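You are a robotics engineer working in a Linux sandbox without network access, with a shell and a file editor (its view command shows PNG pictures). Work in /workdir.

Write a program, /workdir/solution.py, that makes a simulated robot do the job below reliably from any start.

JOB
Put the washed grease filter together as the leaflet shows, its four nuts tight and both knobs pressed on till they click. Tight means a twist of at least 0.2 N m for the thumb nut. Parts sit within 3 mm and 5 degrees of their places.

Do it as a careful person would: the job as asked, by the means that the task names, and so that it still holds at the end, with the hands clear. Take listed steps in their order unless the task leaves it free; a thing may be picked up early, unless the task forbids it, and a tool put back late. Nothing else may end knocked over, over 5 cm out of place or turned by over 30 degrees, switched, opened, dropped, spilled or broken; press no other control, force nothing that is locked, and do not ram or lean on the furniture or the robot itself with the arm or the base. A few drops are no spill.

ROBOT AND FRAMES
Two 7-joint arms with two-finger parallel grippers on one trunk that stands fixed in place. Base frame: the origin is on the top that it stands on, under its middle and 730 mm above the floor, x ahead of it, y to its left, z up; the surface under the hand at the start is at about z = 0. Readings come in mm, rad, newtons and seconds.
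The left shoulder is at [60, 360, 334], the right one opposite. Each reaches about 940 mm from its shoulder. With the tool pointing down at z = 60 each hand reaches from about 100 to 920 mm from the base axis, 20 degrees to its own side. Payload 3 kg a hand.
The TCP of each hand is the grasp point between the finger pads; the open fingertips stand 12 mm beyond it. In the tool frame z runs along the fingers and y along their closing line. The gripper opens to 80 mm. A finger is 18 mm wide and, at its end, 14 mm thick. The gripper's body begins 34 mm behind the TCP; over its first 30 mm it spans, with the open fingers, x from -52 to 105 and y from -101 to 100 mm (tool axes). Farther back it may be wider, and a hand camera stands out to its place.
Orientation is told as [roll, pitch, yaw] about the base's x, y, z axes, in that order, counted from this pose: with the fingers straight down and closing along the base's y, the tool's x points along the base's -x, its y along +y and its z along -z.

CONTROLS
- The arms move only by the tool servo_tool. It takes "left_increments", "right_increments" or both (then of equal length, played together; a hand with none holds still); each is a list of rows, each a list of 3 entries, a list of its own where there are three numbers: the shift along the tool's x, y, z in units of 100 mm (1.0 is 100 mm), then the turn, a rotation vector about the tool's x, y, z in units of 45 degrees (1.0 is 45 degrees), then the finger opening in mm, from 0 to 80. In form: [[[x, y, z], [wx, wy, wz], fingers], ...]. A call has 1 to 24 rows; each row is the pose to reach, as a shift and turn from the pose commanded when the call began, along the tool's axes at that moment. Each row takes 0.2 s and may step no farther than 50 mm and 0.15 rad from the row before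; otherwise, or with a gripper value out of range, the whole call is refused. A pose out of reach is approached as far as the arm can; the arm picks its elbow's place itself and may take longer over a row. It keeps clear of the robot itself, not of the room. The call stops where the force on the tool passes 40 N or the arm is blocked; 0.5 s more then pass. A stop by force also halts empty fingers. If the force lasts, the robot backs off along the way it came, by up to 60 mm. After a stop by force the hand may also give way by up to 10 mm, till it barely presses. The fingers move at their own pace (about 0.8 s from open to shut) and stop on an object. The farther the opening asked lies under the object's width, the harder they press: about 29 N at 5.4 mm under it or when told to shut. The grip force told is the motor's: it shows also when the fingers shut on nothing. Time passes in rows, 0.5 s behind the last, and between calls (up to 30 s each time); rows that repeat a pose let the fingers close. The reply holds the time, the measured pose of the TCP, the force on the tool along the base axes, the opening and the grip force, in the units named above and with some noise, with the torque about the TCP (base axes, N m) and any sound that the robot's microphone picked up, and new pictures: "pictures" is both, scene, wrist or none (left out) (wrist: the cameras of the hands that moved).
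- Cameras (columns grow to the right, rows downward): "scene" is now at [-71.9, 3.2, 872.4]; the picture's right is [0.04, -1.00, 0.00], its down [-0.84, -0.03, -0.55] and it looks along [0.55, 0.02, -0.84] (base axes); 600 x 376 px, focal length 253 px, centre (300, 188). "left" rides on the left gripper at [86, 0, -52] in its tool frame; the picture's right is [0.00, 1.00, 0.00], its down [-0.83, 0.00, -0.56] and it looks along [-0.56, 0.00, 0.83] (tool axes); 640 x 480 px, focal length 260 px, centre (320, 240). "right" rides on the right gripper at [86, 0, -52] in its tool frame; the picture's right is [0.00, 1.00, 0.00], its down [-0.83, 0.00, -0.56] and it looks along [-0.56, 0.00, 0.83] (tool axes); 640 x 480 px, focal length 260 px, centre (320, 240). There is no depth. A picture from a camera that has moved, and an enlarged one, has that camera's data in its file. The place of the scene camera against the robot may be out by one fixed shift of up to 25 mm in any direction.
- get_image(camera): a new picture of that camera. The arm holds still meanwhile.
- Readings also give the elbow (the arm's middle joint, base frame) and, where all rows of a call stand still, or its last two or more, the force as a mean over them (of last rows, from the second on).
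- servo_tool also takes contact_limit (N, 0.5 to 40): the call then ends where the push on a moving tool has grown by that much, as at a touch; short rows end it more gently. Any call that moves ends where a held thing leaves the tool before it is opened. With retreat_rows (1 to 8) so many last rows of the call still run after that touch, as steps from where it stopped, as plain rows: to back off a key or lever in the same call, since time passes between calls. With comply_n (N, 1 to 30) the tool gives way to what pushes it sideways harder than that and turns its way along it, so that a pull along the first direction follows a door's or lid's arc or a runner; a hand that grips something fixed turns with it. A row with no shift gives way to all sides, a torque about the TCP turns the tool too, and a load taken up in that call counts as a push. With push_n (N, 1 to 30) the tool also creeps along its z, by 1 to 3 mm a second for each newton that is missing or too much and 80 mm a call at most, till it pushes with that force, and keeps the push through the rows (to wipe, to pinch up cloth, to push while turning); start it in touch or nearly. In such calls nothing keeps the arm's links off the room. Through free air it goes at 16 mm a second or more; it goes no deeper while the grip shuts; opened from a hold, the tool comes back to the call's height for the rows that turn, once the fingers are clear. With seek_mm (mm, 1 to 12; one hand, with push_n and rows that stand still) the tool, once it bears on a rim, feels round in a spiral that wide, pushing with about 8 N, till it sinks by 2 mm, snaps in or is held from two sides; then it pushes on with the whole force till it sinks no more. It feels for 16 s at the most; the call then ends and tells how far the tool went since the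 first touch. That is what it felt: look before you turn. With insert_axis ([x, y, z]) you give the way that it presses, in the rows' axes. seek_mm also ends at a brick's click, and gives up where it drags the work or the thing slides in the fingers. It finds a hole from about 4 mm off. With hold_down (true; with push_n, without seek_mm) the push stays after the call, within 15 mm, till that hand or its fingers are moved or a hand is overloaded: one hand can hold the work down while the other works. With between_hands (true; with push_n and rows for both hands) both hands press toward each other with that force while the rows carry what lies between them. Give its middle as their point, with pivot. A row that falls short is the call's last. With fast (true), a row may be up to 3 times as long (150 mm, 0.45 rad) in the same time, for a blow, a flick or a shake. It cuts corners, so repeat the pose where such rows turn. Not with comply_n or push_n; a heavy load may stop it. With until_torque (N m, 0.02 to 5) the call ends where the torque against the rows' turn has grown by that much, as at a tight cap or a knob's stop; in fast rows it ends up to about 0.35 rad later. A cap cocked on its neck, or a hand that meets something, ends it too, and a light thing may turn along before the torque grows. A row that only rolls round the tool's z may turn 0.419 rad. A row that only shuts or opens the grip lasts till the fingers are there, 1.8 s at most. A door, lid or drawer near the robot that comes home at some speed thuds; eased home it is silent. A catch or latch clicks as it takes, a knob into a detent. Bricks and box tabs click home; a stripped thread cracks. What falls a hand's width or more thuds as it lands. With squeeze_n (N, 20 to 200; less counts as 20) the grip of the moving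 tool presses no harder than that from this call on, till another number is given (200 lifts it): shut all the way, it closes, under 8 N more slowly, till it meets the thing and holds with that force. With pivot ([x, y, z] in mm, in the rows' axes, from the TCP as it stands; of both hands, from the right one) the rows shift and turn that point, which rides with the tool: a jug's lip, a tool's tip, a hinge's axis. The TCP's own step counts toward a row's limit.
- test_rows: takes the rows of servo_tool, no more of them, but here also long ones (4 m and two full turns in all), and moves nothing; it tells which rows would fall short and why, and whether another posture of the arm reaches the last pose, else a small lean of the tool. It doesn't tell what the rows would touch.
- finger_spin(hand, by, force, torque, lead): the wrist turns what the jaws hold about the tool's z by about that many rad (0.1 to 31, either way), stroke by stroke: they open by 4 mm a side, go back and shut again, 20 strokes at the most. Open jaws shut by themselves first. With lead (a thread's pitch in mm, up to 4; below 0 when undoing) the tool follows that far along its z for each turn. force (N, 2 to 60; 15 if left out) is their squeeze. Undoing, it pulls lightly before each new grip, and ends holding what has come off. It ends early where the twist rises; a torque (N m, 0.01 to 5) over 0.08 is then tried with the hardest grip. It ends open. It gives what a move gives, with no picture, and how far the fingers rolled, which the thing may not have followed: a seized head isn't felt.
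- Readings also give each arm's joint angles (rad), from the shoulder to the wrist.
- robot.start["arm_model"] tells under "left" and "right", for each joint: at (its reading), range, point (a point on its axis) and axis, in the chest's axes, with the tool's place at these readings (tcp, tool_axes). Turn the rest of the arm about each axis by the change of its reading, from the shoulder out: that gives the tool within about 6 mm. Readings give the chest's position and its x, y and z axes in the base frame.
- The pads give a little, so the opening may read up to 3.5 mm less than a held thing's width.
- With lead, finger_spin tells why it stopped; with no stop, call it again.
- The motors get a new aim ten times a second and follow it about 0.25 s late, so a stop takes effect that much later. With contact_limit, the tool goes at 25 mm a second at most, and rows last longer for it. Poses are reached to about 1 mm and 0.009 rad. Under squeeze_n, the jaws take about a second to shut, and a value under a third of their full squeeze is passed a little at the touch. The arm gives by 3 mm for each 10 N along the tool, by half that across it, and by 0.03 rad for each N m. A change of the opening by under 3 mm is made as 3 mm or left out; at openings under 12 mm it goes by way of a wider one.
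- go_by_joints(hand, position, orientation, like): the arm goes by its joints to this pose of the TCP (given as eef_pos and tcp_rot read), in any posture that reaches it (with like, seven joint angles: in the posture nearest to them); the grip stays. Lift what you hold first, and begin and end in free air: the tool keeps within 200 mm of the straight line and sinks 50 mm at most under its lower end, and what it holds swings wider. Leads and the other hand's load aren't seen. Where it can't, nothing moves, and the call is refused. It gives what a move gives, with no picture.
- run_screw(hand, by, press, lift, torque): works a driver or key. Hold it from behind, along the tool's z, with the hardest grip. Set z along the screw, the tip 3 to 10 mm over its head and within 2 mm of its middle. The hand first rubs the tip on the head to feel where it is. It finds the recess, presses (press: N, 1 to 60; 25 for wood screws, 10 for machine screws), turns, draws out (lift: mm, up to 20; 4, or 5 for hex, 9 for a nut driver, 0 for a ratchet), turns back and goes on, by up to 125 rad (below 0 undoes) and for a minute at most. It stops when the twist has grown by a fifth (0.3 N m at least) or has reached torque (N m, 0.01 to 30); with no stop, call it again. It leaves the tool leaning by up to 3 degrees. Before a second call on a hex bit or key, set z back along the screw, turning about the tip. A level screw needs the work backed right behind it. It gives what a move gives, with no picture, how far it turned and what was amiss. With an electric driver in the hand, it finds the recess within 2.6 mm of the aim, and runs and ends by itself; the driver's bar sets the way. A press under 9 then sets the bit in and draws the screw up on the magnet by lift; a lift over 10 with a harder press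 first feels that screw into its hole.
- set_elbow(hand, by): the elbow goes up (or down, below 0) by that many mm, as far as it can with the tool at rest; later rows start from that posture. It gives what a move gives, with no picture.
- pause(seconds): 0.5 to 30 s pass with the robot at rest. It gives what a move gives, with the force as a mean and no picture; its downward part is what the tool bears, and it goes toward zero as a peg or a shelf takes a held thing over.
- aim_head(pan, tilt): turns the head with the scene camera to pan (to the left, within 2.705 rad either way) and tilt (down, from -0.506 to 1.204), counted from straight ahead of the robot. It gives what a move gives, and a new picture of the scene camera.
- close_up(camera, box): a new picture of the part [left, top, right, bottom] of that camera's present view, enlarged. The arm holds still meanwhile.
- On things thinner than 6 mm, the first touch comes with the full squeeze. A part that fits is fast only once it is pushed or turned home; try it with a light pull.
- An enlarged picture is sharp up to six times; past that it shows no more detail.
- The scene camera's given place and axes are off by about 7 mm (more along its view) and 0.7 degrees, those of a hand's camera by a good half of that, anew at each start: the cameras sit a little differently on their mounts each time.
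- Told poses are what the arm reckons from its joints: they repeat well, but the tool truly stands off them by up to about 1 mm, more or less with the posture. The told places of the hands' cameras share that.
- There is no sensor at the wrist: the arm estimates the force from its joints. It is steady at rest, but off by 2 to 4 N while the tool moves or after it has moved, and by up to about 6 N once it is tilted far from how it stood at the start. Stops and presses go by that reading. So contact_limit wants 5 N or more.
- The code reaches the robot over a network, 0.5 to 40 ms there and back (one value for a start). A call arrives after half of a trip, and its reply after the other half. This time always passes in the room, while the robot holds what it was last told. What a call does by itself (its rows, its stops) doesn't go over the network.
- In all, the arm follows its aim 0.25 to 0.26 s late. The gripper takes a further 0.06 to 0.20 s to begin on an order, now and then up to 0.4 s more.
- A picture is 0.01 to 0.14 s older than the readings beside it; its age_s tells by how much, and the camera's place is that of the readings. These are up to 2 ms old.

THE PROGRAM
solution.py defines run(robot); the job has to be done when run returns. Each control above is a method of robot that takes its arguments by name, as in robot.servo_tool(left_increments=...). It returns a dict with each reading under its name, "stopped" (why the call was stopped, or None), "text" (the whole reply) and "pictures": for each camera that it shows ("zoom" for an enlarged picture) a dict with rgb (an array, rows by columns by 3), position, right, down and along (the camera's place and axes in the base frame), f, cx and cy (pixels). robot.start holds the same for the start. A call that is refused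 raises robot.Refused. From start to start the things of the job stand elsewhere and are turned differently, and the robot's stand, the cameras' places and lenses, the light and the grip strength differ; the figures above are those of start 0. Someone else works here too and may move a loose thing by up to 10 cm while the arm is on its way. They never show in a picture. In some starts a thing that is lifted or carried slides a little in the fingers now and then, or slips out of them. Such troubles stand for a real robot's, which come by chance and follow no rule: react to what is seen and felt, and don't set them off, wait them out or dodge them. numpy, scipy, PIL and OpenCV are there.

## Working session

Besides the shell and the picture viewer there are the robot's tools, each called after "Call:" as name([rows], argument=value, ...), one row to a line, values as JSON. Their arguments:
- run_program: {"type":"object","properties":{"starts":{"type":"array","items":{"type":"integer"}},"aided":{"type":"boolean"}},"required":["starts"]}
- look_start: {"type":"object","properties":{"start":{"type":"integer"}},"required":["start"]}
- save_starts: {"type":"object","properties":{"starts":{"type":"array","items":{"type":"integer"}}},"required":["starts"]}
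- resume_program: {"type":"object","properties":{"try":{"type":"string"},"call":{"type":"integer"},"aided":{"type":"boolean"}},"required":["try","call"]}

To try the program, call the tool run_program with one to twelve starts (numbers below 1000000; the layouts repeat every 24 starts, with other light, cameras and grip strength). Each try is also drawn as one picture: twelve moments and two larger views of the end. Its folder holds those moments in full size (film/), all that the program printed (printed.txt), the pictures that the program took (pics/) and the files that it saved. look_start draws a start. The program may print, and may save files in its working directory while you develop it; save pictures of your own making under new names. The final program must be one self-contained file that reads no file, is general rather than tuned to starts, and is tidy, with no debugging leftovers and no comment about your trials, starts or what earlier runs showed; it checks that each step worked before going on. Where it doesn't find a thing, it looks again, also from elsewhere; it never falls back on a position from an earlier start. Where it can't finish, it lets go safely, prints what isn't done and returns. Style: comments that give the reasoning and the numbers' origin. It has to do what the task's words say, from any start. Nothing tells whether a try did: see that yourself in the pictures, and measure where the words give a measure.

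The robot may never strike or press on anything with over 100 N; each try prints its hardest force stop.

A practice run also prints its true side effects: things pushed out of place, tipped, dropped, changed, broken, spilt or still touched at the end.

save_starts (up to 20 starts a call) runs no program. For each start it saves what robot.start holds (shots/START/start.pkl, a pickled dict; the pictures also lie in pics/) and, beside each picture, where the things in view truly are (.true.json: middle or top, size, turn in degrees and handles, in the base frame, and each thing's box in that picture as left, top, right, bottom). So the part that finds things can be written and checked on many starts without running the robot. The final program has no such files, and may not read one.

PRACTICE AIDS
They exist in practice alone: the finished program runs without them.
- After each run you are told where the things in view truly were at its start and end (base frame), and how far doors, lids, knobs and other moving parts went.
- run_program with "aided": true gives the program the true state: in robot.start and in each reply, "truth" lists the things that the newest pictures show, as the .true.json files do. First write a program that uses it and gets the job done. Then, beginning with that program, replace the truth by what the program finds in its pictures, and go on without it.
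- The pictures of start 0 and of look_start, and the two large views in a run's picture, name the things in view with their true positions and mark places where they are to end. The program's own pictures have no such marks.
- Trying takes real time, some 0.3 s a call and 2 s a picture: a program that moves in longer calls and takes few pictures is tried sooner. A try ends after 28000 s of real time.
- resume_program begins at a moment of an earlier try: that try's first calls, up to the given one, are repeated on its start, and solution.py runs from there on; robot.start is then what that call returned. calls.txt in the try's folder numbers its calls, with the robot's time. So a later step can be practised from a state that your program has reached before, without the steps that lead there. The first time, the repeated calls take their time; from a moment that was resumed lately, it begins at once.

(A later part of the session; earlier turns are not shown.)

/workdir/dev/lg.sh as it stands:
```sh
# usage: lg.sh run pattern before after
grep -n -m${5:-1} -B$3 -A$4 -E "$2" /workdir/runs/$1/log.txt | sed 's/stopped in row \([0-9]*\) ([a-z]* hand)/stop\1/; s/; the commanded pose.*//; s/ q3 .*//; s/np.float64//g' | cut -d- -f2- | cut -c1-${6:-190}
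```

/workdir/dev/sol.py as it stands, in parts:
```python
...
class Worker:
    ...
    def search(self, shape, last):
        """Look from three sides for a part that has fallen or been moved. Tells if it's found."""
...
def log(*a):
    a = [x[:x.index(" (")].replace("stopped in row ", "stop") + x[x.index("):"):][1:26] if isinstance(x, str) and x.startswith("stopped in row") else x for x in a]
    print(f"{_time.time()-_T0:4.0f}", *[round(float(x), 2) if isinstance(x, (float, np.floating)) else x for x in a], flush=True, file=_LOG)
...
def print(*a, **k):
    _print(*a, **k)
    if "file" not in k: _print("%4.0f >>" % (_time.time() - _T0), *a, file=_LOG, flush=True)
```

```bash
cd /workdir; python3 - <<'E'
import re,glob,numpy as np
np.set_printoptions(precision=2,suppress=True)
R={}
for f in sorted(glob.glob('runs/039_start*/log.txt')):
    cur=None
    for l in open(f):
        m=re.search(r'inspect ([a-z ]+?) [\d.]+ \(',l)
        if m: cur=m.group(1)
        def nums(s): return [float(x) for x in re.findall(r'-?[\d.]+',s)]
        m=re.search(r'pick \w+ (True|False) \((.*?)\|',l)
        if m: g=nums(m.group(2)); direct=m.group(1)=='True'
        m=re.search(r'load ([\d.]+) .* in hand \((.*?)(\|| gap)',l)
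        if m and direct and len(nums(m.group(2)))==3 and g[0]==0 and g[1]==0: h=nums(m.group(2)); R.setdefault((cur,'hand'),[]).append([float(m.group(1)),h[0],h[1],h[2]-g[2]])
        m=re.search(r'lowered \[.*?\] \((.*?)\|',l)
        if m: R.setdefault((cur,'lowered'),[]).append(nums(m.group(1)))
        m=re.search(r'over True \((.*?)\|',l)
        if m: R.setdefault((cur,'over'),[]).append(nums(m.group(1)))
        m=re.search(r'confirm ([a-z ]+?) ([\d.]+) \((.*?)\|',l)
        if m: R.setdefault((m.group(1),'confirm'),[]).append([float(m.group(2))]+nums(m.group(3)))
        if 'seek_mm' in l: R.setdefault((cur,'seek'),[]).append([0])
for k,v in sorted(R.items()): print(k,len(v),np.median(v,axis=0),np.std(v,axis=0))
E
sh dev/lg.sh 039_start55 'confirm thumb nut 0.6 .3.4' 22 0 1 150
```

```text
('clamp bar', 'confirm') 24 [ 0.54  0.2  -0.1   0.8 ] [0.05 1.68 0.58 0.82]
('clamp bar', 'hand') 58 [ 0.66  1.35  0.   -0.8 ] [0.04 1.07 0.19 1.04]
('clamp bar', 'lowered') 24 [-0.15 -0.15  1.65] [ 0.48  0.35 12.47]
('clamp bar', 'over') 24 [-0.2   0.    1.15] [1.44 0.5  0.62]
('clamp bar', 'seek') 8 [0.] [0.]
('knob', 'confirm') 22 [ 0.62  0.85 -0.05 -0.15] [0.07 1.31 0.79 0.69]
('knob', 'hand') 45 [ 0.75 -0.9   0.   -0.1 ] [0.04 0.54 0.28 0.77]
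('knob', 'lowered') 22 [0.15 0.05 8.25] [0.57 0.53 3.4 ]
('knob', 'over') 22 [ 1.2  -0.15  0.7 ] [1.16 0.63 0.33]
('knob', 'seek') 17 [0.] [0.]
('long baffle', 'confirm') 48 [ 0.68 -0.3   0.1   0.5 ] [0.05 0.63 0.4  0.68]
('long baffle', 'hand') 182 [ 0.84  0.3  -0.1   0.1 ] [0.06 2.55 0.25 1.56]
('short baffle', 'confirm') 60 [0.65 0.1  0.   0.2 ] [0.05 0.53 0.38 0.47]
('short baffle', 'hand') 36 [ 0.66 -0.3   0.05 -0.5 ] [0.04 0.69 0.3  0.95]
('thumb nut', 'confirm') 47 [ 0.6 -0.2 -0.5  0.4] [0.05 1.15 1.14 1.08]
('thumb nut', 'hand') 102 [ 0.8  0.8 -0.1  0.2] [0.03 0.85 0.25 0.84]
('thumb nut', 'lowered') 48 [-0.1  0.1 15.9] [0.5  0.46 5.18]
('thumb nut', 'over') 48 [-0.45  0.    6.6 ] [1.1  1.25 1.16]
('thumb nut', 'seek') 29 [0.] [0.]
1480 stroke 6.17 True 24.8 [-1.3, -1.1, 0.5] [369.9 164.   67.6] stop4: the torque grew by the 
1486 confirm thumb nut 0.62 (1.1 -0.3 -0.2|0.5 0.3 -0.0) frame 0.65
k131 k132 1492 inspect thumb nut 0.62 (647.6 -12.8 8.8|1.1 -1.9 -0.5) was (650.5 -13.0 11.4|-3.4 0.8 -157.5)
k133 1493 pick left True (0.0 0.0 14.5|0.0 0.0 45.0) 39.0
1495 inspect thumb nut 0.77 (647.0 -13.9 9.5|1.3 -2.5 -3.6) was (647.3 -13.0 8.7|-0.0 0.0 -0.5)
k134 1502 shut 25.1 31.6 (1.0 -0.5 -0.4|-0.1 -0.1 0.1)
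1514 elbow left 12.18 [0.4 0.5 0.6] [0.6 0.5 0.4] 4.94 (1.9 -0.6 0.5|0.1 -0.0 0.1) None
1517 load 0.82 (-0.7 0.1 -0.1|0.1 0.7 -0.0) in hand (-0.6 0.0 14.4|0 gap 25.1
k135 1517 frame 0.67 118 (0.9 -0.2 0.8|-0.1 0.3 -0.4)
k136 1520 load 0.84 (0.2 0.1 0.3|-0.0 0.1 0.0) in hand (-0.4 0.1 14.6|0 gap 25.1
k137 1526 lowered [-1.5, 1.1, 0.8] (-1.2 -0.3 15.4|-0.1 0.1 -0.1)
1572 push 8 {'seek_mm': 3} None None [-4.2, 2.5, -0.2]
1572 over True (1.2 -4.5 6.1|0.3 -0.4 -0.3)
1594 stroke 0.58 False 24.8 [-0.6, -1.4, 1.8] [ 367.9 -115.6   71.6] stop12: the torque grew by the 
1615 stroke 1.41 False 24.8 [-4.4, -2.0, 0.7] [ 366.1 -114.1   71.3] None
1634 stroke 2.24 False 24.8 [-4.5, -1.1, 1.8] [ 365.9 -113.7   71.1] None
1656 stroke 3.07 False 24.8 [-1.5, 3.1, 5.8] [ 365.7 -113.8   71. ] None
1677 stroke 3.9 False 24.8 [-4.6, -1.0, -0.5] [ 365.8 -113.9   70.4] None
1706 stroke 4.73 True 24.8 [-3.3, -0.5, 0.6] [ 365.9 -113.8   70.3] None
1726 stroke 5.55 True 24.8 [-7.1, 4.6, 3.6] [ 365.4 -113.2   69.9] None
1745 stroke 6.2 True 25.1 [-1.3, -2.9, 0.5] [ 366.5 -115.    70.1] stop13: the torque grew by the 
1755 stroke 6.26 True 24.8 [-2.7, 1.8, 2.5] [ 367.7 -113.7   70. ] stop4: the torque grew by the 
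3.3 0.9|1.1 0.8 0.0) frame 0.45
```

```bash
cd /workdir; wc -l src/*.py; cat dev/build.sh; cat dev/ed.py; cat src/10_head.py src/20_shapes.py
```

```text
    84 src/10_head.py
   261 src/20_shapes.py
   156 src/30_vision.py
   443 src/40_find.py
   282 src/50_arm.py
   274 src/60_plan.py
   640 src/70_job.py
  2140 total
cd /workdir; cat src/*.py dev/debug.py $@ > solution.py; cp solution.py dev/sol.py
def sub(f,a,b):
    f='/workdir/src/'+{'H':'10_head','S':'20_shapes','V':'30_vision','F':'40_find','A':'50_arm','P':'60_plan','J':'70_job'}[f]+'.py'
    s=open(f).read(); assert s.count(a)==1,(f,a[:60],s.count(a)); open(f,'w').write(s.replace(a,b))
def between(f,a,b,new):
    f='/workdir/src/'+{'H':'10_head','S':'20_shapes','V':'30_vision','F':'40_find','A':'50_arm','P':'60_plan','J':'70_job'}[f]+'.py'
    s=open(f).read(); assert s.count(a)==1,(f,a[:60],s.count(a)); i=s.index(a); j=s.index(b,i+1) if b else len(s); open(f,'w').write(s[:i]+new+s[j:])
"""Put the grease filter together as its leaflet shows.

The leaflet's order: five short baffles, open side up, between the teeth of the lower ledges;
four long baffles, open side down, over the teeth of the upper ledges; two clamp bars over the
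studs; four thumb nuts, collar down; two knobs on the bars' pins.

Every part is found by fitting its edges to pictures of the hand cameras. The fits leave about
1 mm of play, so a held part and the frame are measured together, by the same camera, just
before the part goes in: what is wrong with that camera's place then drops out.

Units are mm, rad and N. A pose is a 4 x 4 matrix, in the base frame unless said otherwise.
"""
import functools
import heapq
import itertools

import cv2
import numpy as np
from scipy.optimize import linprog
from scipy.spatial.transform import Rotation

X, Y, Z = np.eye(3)


# ---------------------------------------------------------------------------------- poses

def pose(axes=np.eye(3), place=(0, 0, 0)):
    matrix = np.eye(4)
    matrix[:3, :3] = axes
    matrix[:3, 3] = place
    return matrix


def shift(x=0.0, y=0.0, z=0.0):
    return pose(place=(x, y, z))


def turn(vector):
    return pose(Rotation.from_rotvec(vector).as_matrix())


def turn_of(matrix):
    return Rotation.from_matrix(matrix[:3, :3]).as_rotvec()


def inverse(matrix):
    return pose(matrix[:3, :3].T, -matrix[:3, 3] @ matrix[:3, :3])


def apply(matrix, points):
    return np.asarray(points, float) @ matrix[:3, :3].T + matrix[:3, 3]


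def length(vector):
    return float(np.linalg.norm(vector))


def unit(vector):
    return vector / np.maximum(np.linalg.norm(vector, axis=-1, keepdims=True), 1e-9)


def angle_between(a, b):
    return float(np.arccos(np.clip(unit(a) @ unit(b), -1, 1)))


def swing(a, b):
    """The smallest turn that takes direction a to direction b."""
    axis = np.cross(a, b)
    return turn((unit(axis) if length(axis) > 1e-9 else X) * angle_between(a, b))


def heading(vector):
    return float(np.arctan2(vector[1], vector[0]))


def wrap(angle):
    return (angle + np.pi) % (2 * np.pi) - np.pi


def turned_about(matrix, point, change):
    """The pose after a turn, given in the base's axes, about a point."""
    return shift(*point) @ change @ shift(*-np.asarray(point)) @ matrix


# --------------------------------------------------------------------------------- shapes

class Shape:
    """A thing in its own axes: boxes and upright cylinders that fill it, and its sharp edges."""

    def __init__(self, name, step, middle=(0, 0, 0)):
        self.name, self.step, self.middle = name, step, np.array(middle, float)
        self.boxes, self.cylinders, self.barrels = np.zeros((0, 2, 3)), [], []
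        self.points, self.tangents = np.zeros((0, 3)), np.zeros((0, 3))

    def add_box(self, corner, opposite):
        self.boxes = np.r_[self.boxes, [np.sort([corner, opposite], axis=0)]]

    def add_cylinder(self, x, y, radius, low, high, outlined=True):
        self.cylinders.append((x, y, radius, low, high))
        if outlined:
            self.barrels.append(self.cylinders[-1])

    def line(self, start, end, step=None):
        start, end = np.array(start, float), np.array(end, float)
        count = max(1, round(length(end - start) / (step or self.step)))
        along = (np.arange(count)[:, None] + 0.5) / count
        return start + along * (end - start), np.tile(unit(end - start), (count, 1))

    def add_edge(self, points, tangents):
        self.points, self.tangents = np.r_[self.points, points], np.r_[self.tangents, tangents]

    def add_line(self, start, end, step=None):
        self.add_edge(*self.line(start, end, step))

    def add_ring(self, x, y, radius, z):
        angles = np.linspace(0, 2 * np.pi, max(12, round(5 * radius)), endpoint=False)
        cos, sin = np.cos(angles), np.sin(angles)
        self.add_edge(np.c_[x + radius * cos, y + radius * sin, z + 0 * cos],
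                      np.c_[-sin, cos, 0 * cos])

    def add_prism(self, section, half_length):
        """The edges of a section in (y, z) that is drawn out along x. The ends are sampled
        more closely, since they alone tell where the prism is along its length."""
        for first, second in zip(section, section[1:] + section[:1]):
            self.add_line((-half_length, *first), (half_length, *first))
            for x in (-half_length, half_length):
                self.add_line((x, *first), (x, *second), 2.0)

    def edges_seen_from(self, eye):
        """Points and tangents of the edges and of the cylinders' outlines that an eye sees."""
        parts = [(self.points, self.tangents)]
        for x, y, radius, low, high in self.barrels:
            away = eye[:2] - (x, y)
            spread = np.arccos(min(1.0, radius / max(length(away), 1e-6)))
            for angle in heading(away) + np.array([-spread, spread]):
                foot = (x + radius * np.cos(angle), y + radius * np.sin(angle))
                parts.append(self.line((*foot, low), (*foot, high), 1.5))
        points, tangents = (np.vstack(column) for column in zip(*parts))
        seen = ~self.hides(points, eye)
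        return points[seen], tangents[seen]

    def hides(self, points, eye, margin=-0.25):
        """Which sight lines pass through the body. It is shrunk a little by default, so that
        it doesn't hide the edges on its own face."""
        rays = eye - points
        rays[np.abs(rays) < 1e-6] = 1e-6
        first = (self.boxes[:, None, 0] - margin - points) / rays
        second = (self.boxes[:, None, 1] + margin - points) / rays
        enter = np.maximum(np.minimum(first, second).max(axis=2), 0)
        hidden = (enter < np.minimum(np.maximum(first, second).min(axis=2), 1)).any(axis=0)
        square = (rays[:, :2] ** 2).sum(axis=1)
        for x, y, radius, low, high in self.cylinders:
            off = points[:, :2] - (x, y)
            nearest = -(off * rays[:, :2]).sum(axis=1) / square
            chord = nearest ** 2 - ((off ** 2).sum(axis=1) - (radius + margin) ** 2) / square
            chord = np.sqrt(np.maximum(chord, 0))
            caps = (np.array([[low - margin], [high + margin]]) - points[:, 2]) / rays[:, 2]
            enter = np.maximum(np.maximum(nearest - chord, caps.min(axis=0)), 0)
            hidden |= enter < np.minimum(nearest + chord, caps.max(axis=0))
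        return hidden

    def distance(self, points):
        """How far the nearest of these points is from the body; below 0 inside it."""
        beyond = [np.maximum(self.boxes[:, None, 0] - points,
                             points - self.boxes[:, None, 1]).reshape(-1, 3)]
        for x, y, radius, low, high in self.cylinders:
            beyond.append(np.c_[np.hypot(*(points[:, :2] - (x, y)).T) - radius,
                                np.maximum(low - points[:, 2], points[:, 2] - high)])
        return min(float((np.linalg.norm(np.maximum(out, 0), axis=1)
                          + np.minimum(out.max(axis=1), 0)).min(initial=1e3)) for out in beyond)


def separation(shape, place, other, other_place):
    """The distance between two bodies, as their edge points tell it; below 0 if they overlap."""
    relative = inverse(place) @ other_place
    return min(shape.distance(apply(relative, other.points)),
               other.distance(apply(inverse(relative), shape.points)))


# All sizes below are those of the parts themselves, measured in close-ups. A part's own z
# points up as it sits in the finished filter, and starts at its underside.
MAT_TOP = 8.0                     # the mat lies on the robot's own table, which is z = 0
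PITCH = 56.0                      # from one baffle to the next
LOWER_LEDGE, UPPER_LEDGE, RIM = 8.0, 16.0, 32.0
STUD_X, STUD_Y, STUD_TOP = 142.0, 74.0, 58.0
BAFFLE_WIDTH, BAFFLE_HEIGHT, SHEET = 36.0, 16.0, 2.0
BAR_WIDTH, BAR_THICKNESS, PIN_TOP = 24.0, 9.5, 19.5
BAR_TOP = RIM + BAR_THICKNESS


def make_frame():
    """Its edges are bevelled, and so show up to 0.8 mm inside the true corners."""
    frame = Shape("frame", 7.0, (0, 0, RIM))
    for side in (-1, 1):
        frame.add_box((131.2 * side, -95, 0), (151.5 * side, 95, RIM))
        frame.add_line((131.2 * side, -86, RIM), (131.2 * side, 86, RIM), 4.0)
        frame.add_line((151.5 * side, -95, RIM), (151.5 * side, 95, RIM), 4.0)
        frame.add_line((-131, 95 * side, 31.3), (131, 95 * side, 31.3))
        for inner, top in ((52.5, 7.2), (71.4, 15.2), (86.2, 31.3)):
            frame.add_box((-132, inner * side, 0), (132, 95 * side, top))
            frame.add_line((-131, inner * side, top), (131, inner * side, top))
        for x in PITCH * np.array([-1.5, -0.5, 0.5, 1.5]):
            for half, inner, outer, top in ((7.0, 54, 70.5, 16.5), (12.5, 72, 85.5, 24.7)):
                frame.add_box((x - half, inner * side, 0), (x + half, outer * side, top))
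                for flank in (x - half, x + half):
                    frame.add_line((flank, inner * side, top), (flank, outer * side, top), 4.0)
        for x in (-STUD_X, STUD_X):
            frame.add_cylinder(x, STUD_Y * side, 2.9, RIM, STUD_TOP - 1)
            frame.add_ring(x, STUD_Y * side, 2.0, STUD_TOP)
    return frame


def make_baffle(name, size, open_up):
    baffle = Shape(name, 5.0, (0, 0, BAFFLE_HEIGHT / 2))
    baffle.size = np.array([size, BAFFLE_WIDTH, BAFFLE_HEIGHT])
    outer, inner = BAFFLE_WIDTH / 2, BAFFLE_WIDTH / 2 - SHEET
    back, floor, lip = ((0, SHEET, BAFFLE_HEIGHT) if open_up
                        else (BAFFLE_HEIGHT, BAFFLE_HEIGHT - SHEET, 0))
    baffle.add_prism([(-outer, back), (outer, back), (outer, lip), (inner, lip), (inner, floor),
                      (-inner, floor), (-inner, lip), (-outer, lip)], size / 2)
    baffle.add_box((-size / 2, -outer, back), (size / 2, outer, floor))
    for side in (-1, 1):
        baffle.add_box((-size / 2, inner * side, back), (size / 2, outer * side, lip))
    return baffle


def make_bar(marks_only=False):
    """With marks_only, just those edges that tell where the bar is along its length."""
    bar = Shape("clamp bar", 6.0, (0, 0, BAR_THICKNESS / 2))
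    bar.size = np.array([304, BAR_WIDTH, BAR_THICKNESS])
    half, top = BAR_WIDTH / 2 - 0.2, BAR_THICKNESS - 1.5       # where its rounded edges show
    bar.add_prism([(-half, 0), (half, 0), (half, top), (-half, top)], 152)
    bar.add_box((-152, -half, 0), (152, half, top))
    bar.add_cylinder(0, 0, 4, BAR_THICKNESS, PIN_TOP - 1)
    for radius, z in ((4, BAR_THICKNESS), (4, PIN_TOP - 1), (3, PIN_TOP)):
        bar.add_ring(0, 0, radius, z)
    for x in (-STUD_X, STUD_X):
        bar.add_ring(x, 0, 4, BAR_THICKNESS)
    if marks_only:
        across = np.abs(bar.tangents[:, 0]) < 0.9
        bar.points, bar.tangents, bar.barrels = bar.points[across], bar.tangents[across], []
    return bar


def make_nut():
    nut = Shape("thumb nut", 1.5, (0, 0, 10.5))
    nut.size, nut.lean = np.array([25.0, 25.0, 16.0]), 0.8    # at rest on rim and collar
    nut.add_cylinder(0, 0, 8, 0, 5.6)
    nut.add_cylinder(0, 0, 13, 5.6, 15.4)
    nut.add_cylinder(0, 0, 12.4, 5, 16, outlined=False)
    for radius, z in ((3.5, 0), (7.8, 0.2), (8, 5), (12.9, 5.2), (12.8, 15.7), (3.5, 15.8)):
        nut.add_ring(0, 0, radius, z)
    return nut


def make_knob():
    knob = Shape("knob", 1.5, (0, 0, 16.5))
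    knob.size, knob.lean = np.array([27.0, 27.0, 24.0]), 1.15
    knob.add_cylinder(0, 0, 8, 0, 11)
    knob.add_cylinder(0, 0, 13.5, 12.5, 20.6)
    knob.add_cylinder(0, 0, 10.6, 10.5, 24, outlined=False)
    for radius, z in ((4.3, 0), (8, 0), (13.5, 12.5), (13.5, 20.6), (10.6, 24)):
        knob.add_ring(0, 0, radius, z)
    return knob


def make_leaflet():
    """An A3 sheet: y along its foot, z up its face, and its stand behind it at x < 0."""
    leaflet = Shape("leaflet", 8.0, (0, 0, 0))
    leaflet.add_box((-60, -210, 0), (0, 210, 297))
    for y in (-210, 210):
        leaflet.add_line((0, y, 0), (0, y, 297))
    for z in (0, 297):
        leaflet.add_line((0, -210, z), (0, 210, z))
    for y in (-101, 0, 101):                    # the printed lines between its panels
        leaflet.add_line((0, y, 8), (0, y, 265))
    return leaflet


def make_mat():
    mat = Shape("mat", 10.0, (0, 0, MAT_TOP))
    mat.add_box((-175, -460, 0), (175, 460, MAT_TOP))
    for side in (-1, 1):
        mat.add_line((175 * side, -460, MAT_TOP), (175 * side, 460, MAT_TOP))
        mat.add_line((-175, 460 * side, MAT_TOP), (175, 460 * side, MAT_TOP), 5.0)
    return mat


def make_block(name, corner, opposite):
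    block = Shape(name, 1.0)
    block.add_box(corner, opposite)
    return block


MAT, TABLE = make_mat(), make_block("table", (-2e3, -2e3, -500), (2e3, 2e3, 0))
FRAME_BLOCK = make_block("room of the frame", (-152, -95, 0), (152, 95, RIM))
FRAME, BAR, NUT, KNOB, LEAFLET = make_frame(), make_bar(), make_nut(), make_knob(), make_leaflet()
SHORT = make_baffle("short baffle", 140.0, open_up=True)
LONG = make_baffle("long baffle", 170.0, open_up=False)
BAR_MARKS = make_bar(marks_only=True)
ROUND = (NUT, KNOB)
LEAFLET_LEAN = shift(z=4) @ turn(-np.radians(30) * Y)


HAND_CAMERA = pose(np.array([[0, 1, 0], [-0.8269, 0, -0.5623], [-0.5623, 0, 0.8269]]).T,
                   (86.36, 0, -52.06))          # as the readings tell it, in the tool's axes


@functools.lru_cache(maxsize=64)
def make_hand(opening, with_camera=True):
    """The gripper in the tool's axes, as the other hand's camera shows it from the side."""
    hand = Shape("hand", 12.0)
    for side in (-1, 1):
        for half, inner, outer, tip, root in ((9, 0, 14.3, 12, -5), (10, 0, 19.5, -5, -13),
                                              (10.5, 2, 25.5, -13, -34)):
            hand.add_box((-half, side * (opening / 2 + inner), root),
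                         (half, side * (opening / 2 + outer), tip))
    hand.add_box((-22, -101, -46), (22, 101, -34))
    hand.add_box((-32, -104, -105), (32, 104, -46))
    hand.add_box((-52, -45, -105), (-32, 45, -42))         # the box opposite the camera
    hand.add_box((-55, -55, -290), (55, 55, -105))         # the wrist
    if with_camera:
        hand.add_box((74, -22, -78), (97, 22, -46))
        hand.add_box((30, -22, -88), (106, 22, -58))
    hand.points = np.array([(x, y, z) for box in hand.boxes
                            for x in box[:, 0] for y in box[:, 1] for z in box[:, 2]])
    return hand


def make_finger_edges(opening):
    """The straight edges that a hand's camera sees of its own fingers, in the tool's axes,
    measured from how they move as the fingers open."""
    fingers = Shape("fingers", 1.0, HAND_CAMERA[:3, 3])
    for start, end in (((8.24, 9.53, 10.11), (8.60, 9.44, -2.08)),
                       ((9.05, 14.13, 8.83), (9.15, 14.21, -2.65)),
                       ((9.22, 15.14, -6.02), (10.29, 22.64, -18.97)),
                       ((8.65, 7.86, -6.17), (9.86, 15.43, -19.40)),
                       ((10.36, 25.20, -22.60), (10.41, 25.24, -29.10)),
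                       ((10.16, 11.58, -24.00), (10.09, 11.52, -29.71)),
                       ((8.68, 7.31, -6.01), (8.48, 0.69, -5.86)),
                       ((-9.51, 6.31, -5.80), (-9.50, 0.61, -5.65)),
                       ((7.06, 10.34, 10.81), (6.09, 3.33, 11.41))):
        for side in (-1, 1):
            fingers.add_line(*((np.array([start, end]) + opening / 2 * Y) * (1, side, 1)))
    return fingers
```

```bash
cd /workdir; cat src/30_vision.py
```

```text
# ------------------------------------------------------------------- pictures and edge fits

class View:
    """A picture with its camera's pose, and the things that may be in the way in it."""

    def __init__(self, picture, mount=np.eye(4), screens=()):
        axes = np.array([picture["right"], picture["down"], picture["along"]], float).T
        self.told = pose(Rotation.from_matrix(axes).as_matrix(), picture["position"])
        self.picture, self.mount, self.screens = picture, mount, list(screens)
        self.focal = picture["f"]
        self.centre = np.array([picture["cx"], picture["cy"]]) - 0.5     # to pixel middles
        self.rgb = np.asarray(picture["rgb"], np.float32)
        self.levels = {}

    @property
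    def camera(self):
        return self.told @ self.mount

    @property
    def eye(self):
        return self.camera[:3, 3]

    def project(self, points):
        local = apply(inverse(self.camera), points)
        depth = np.maximum(local[..., 2], 1e-3)
        return local[..., :2] / depth[..., None] * self.focal + self.centre, depth

    def frames(self, points):
        pixels, _ = self.project(points)
        return ((pixels > 3) & (pixels < np.array(self.rgb.shape[1::-1]) - 4)).all(axis=-1)

    def sees(self, points, others=()):
        seen = self.frames(points)
        for shape, place in self.screens + list(others):
            back = inverse(place)
            seen[seen] = ~shape.hides(apply(back, points[seen]), apply(back, self.eye), 0.5)
        return seen

    def slide(self, point, height):
        """Where the sight line through a point is at another height."""
        return self.eye + (point - self.eye) * (height - self.eye[2]) / (point[2] - self.eye[2])

    def ground(self, pixel, heights):
        """Where a pixel's sight line is at some heights."""
        point = apply(self.camera, (*(pixel - self.centre), self.focal))
        return self.slide(point, np.reshape(heights, (-1, 1)))

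    def smoothed(self, blur):
        """The picture blurred by so many pixels, and the step that its grain alone makes.
        The square root lets edges in the dark count like those in the light."""
        if blur not in self.levels:
            image = cv2.GaussianBlur(np.sqrt(self.rgb + 6), (0, 0), blur)
            steps = image[::4, 2 * blur:] - image[::4, :-2 * blur]
            self.levels[blur] = image, float(np.median(np.linalg.norm(steps, axis=2)))
        return self.levels[blur]


def sample(image, pixels):
    pixels = pixels.astype(np.float32)
    return cv2.remap(image, pixels[..., 0], pixels[..., 1], cv2.INTER_LINEAR,
                     borderMode=cv2.BORDER_REPLICATE)


def match_edges(shape, place, view, reach, others=()):
    """Search the picture across each visible edge point of a shape, about reach mm each way.
    Gives the points, the directions of search, how far off the picture's edge lies in them,
    and how clear it is (0 to 1)."""
    eye = view.eye
    points, tangents = shape.edges_seen_from(apply(inverse(place), eye))
    points, tangents = apply(place, points), tangents @ place[:3, :3].T
    normals = np.cross(unit(points - eye), tangents)
    keep = view.sees(points, others) & (np.linalg.norm(normals, axis=1) > 0.2)   # not end-on
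    points, normals = points[keep], unit(normals[keep])
    if not len(points):
        return points, normals, np.zeros(0), np.zeros(0)
    pixels, depth = view.project(points)
    across = normals @ view.camera[:3, :2]
    mm_per_pixel = depth * np.linalg.norm(across, axis=1) / view.focal
    across = unit(across)
    width = np.maximum(reach / mm_per_pixel, 1.0)
    blur = int(2 ** np.clip(np.round(np.log2(np.median(width) / 3)), 0, 3))
    image, grain = view.smoothed(blur)
    count = int(min(np.ceil(3 * np.median(width) / blur), 24)) + 3
    offsets = np.arange(-count, count + 1) * blur / 2
    track = pixels[:, None] + across[:, None] * offsets[:, None]
    aside = across[:, None, ::-1] * (-blur, blur)
    left, right = sample(image, track - aside), sample(image, track + aside)
    middle = (left + right) / 2
    step = ((middle[:, 4:] - middle[:, :-4]) ** 2).sum(axis=2)
    skew = ((left - right)[:, 2:-2] ** 2).sum(axis=2)
    clear = np.maximum(step - skew, 0) / (step + skew + (3 * grain + 0.05) ** 2)
    step = np.sqrt(step)
    before, peak, after = step[:, :-2], step[:, 1:-1], step[:, 2:]
    found = offsets[3:-3] + blur / 4 * (before - after) / np.minimum(before - 2 * peak + after,
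                                                                     -1e-6)
    clear = np.where((peak >= before) & (peak > after), clear[:, 1:-1], 0)
    merit = clear * peak ** 0.3 * np.exp(-(found / width[:, None]) ** 2)
    best = np.arange(len(points)), merit.argmax(axis=1)
    off = np.where(clear[best] > 0, found[best], 0)
    return points, normals, off * mm_per_pixel, clear[best] * np.exp(-(off / width) ** 2)


class Fit:
    """A shape's pose, adjusted till its edges lie on those in some views.

    slack is how far the first guess may be off: along and about the axes (x, y, z) of `axes`.
    support is the share of the visible edge points that the pictures bear out; score also
    counts how many there are, which makes different attitudes of one part comparable."""

    def __init__(self, shape, guess, views, reaches, slack=(10, 10, 10, 0.3, 0.3, 0.3),
                 others=(), axes=np.eye(3)):
        self.shape, self.place = shape, guess
        sight = np.vstack([np.linspace(self.middle, view.eye, 30) for view in views])
        spread = np.linalg.norm(shape.points - shape.middle, axis=1).max() + 15
        others = [(other, place) for other, place in others
                  if other.distance(apply(inverse(place), sight)) < spread]
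        into = np.kron(np.eye(2), axes)
        prior = into @ np.diag(1 / np.square(slack)) @ into.T
        for reach in reaches:
            middle = self.middle
            points, normals, off, weight = self.matches(views, reach, others)
            rows = np.c_[normals, np.cross(points - middle, normals)]
            moved = np.r_[middle - apply(guess, shape.middle),
                          turn_of(self.place @ inverse(guess))]
            step, trust = np.zeros(6), weight
            for _ in range(4):
                # Neighbouring points share their errors, so each counts as only `reach` exact.
                weighted = rows.T * trust / reach ** 2
                step = np.linalg.solve(weighted @ rows + prior, weighted @ off - prior @ moved)
                trust = weight / (1 + (2.5 * (off - rows @ step) / reach) ** 2)
            self.place = shift(*step[:3]) @ turned_about(self.place, middle, turn(step[3:]))
        self.points, _, _, self.borne = self.matches(views, reaches[-1], others)
        self.support = float(self.borne.mean()) if len(self.borne) > 20 else 0.0
        self.score = float((self.borne - 0.3).sum())

    @property
    def middle(self):
        return apply(self.place, self.shape.middle)

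    def matches(self, views, reach, others):
        found = [match_edges(self.shape, self.place, view, reach, others) for view in views]
        return [np.concatenate(column) for column in zip(*found)]


def best_fit(shape, guesses, views, coarse, fine, keep=3, **options):
    """Fit every guess roughly, and the best few finely."""
    def ranked(places, reaches):
        return sorted((Fit(shape, place, views, reaches, **options) for place in places),
                      key=lambda fit: -fit.score)

    best = ranked([fit.place for fit in ranked(guesses, coarse)[:keep]], fine)[0]
    if shape is SHORT:             # the two edges of a wall are easily taken for each other
        best = ranked([best.place @ shift(y=y) for y in (0, -SHEET, SHEET)], fine[-2:])[0]
    return best
```

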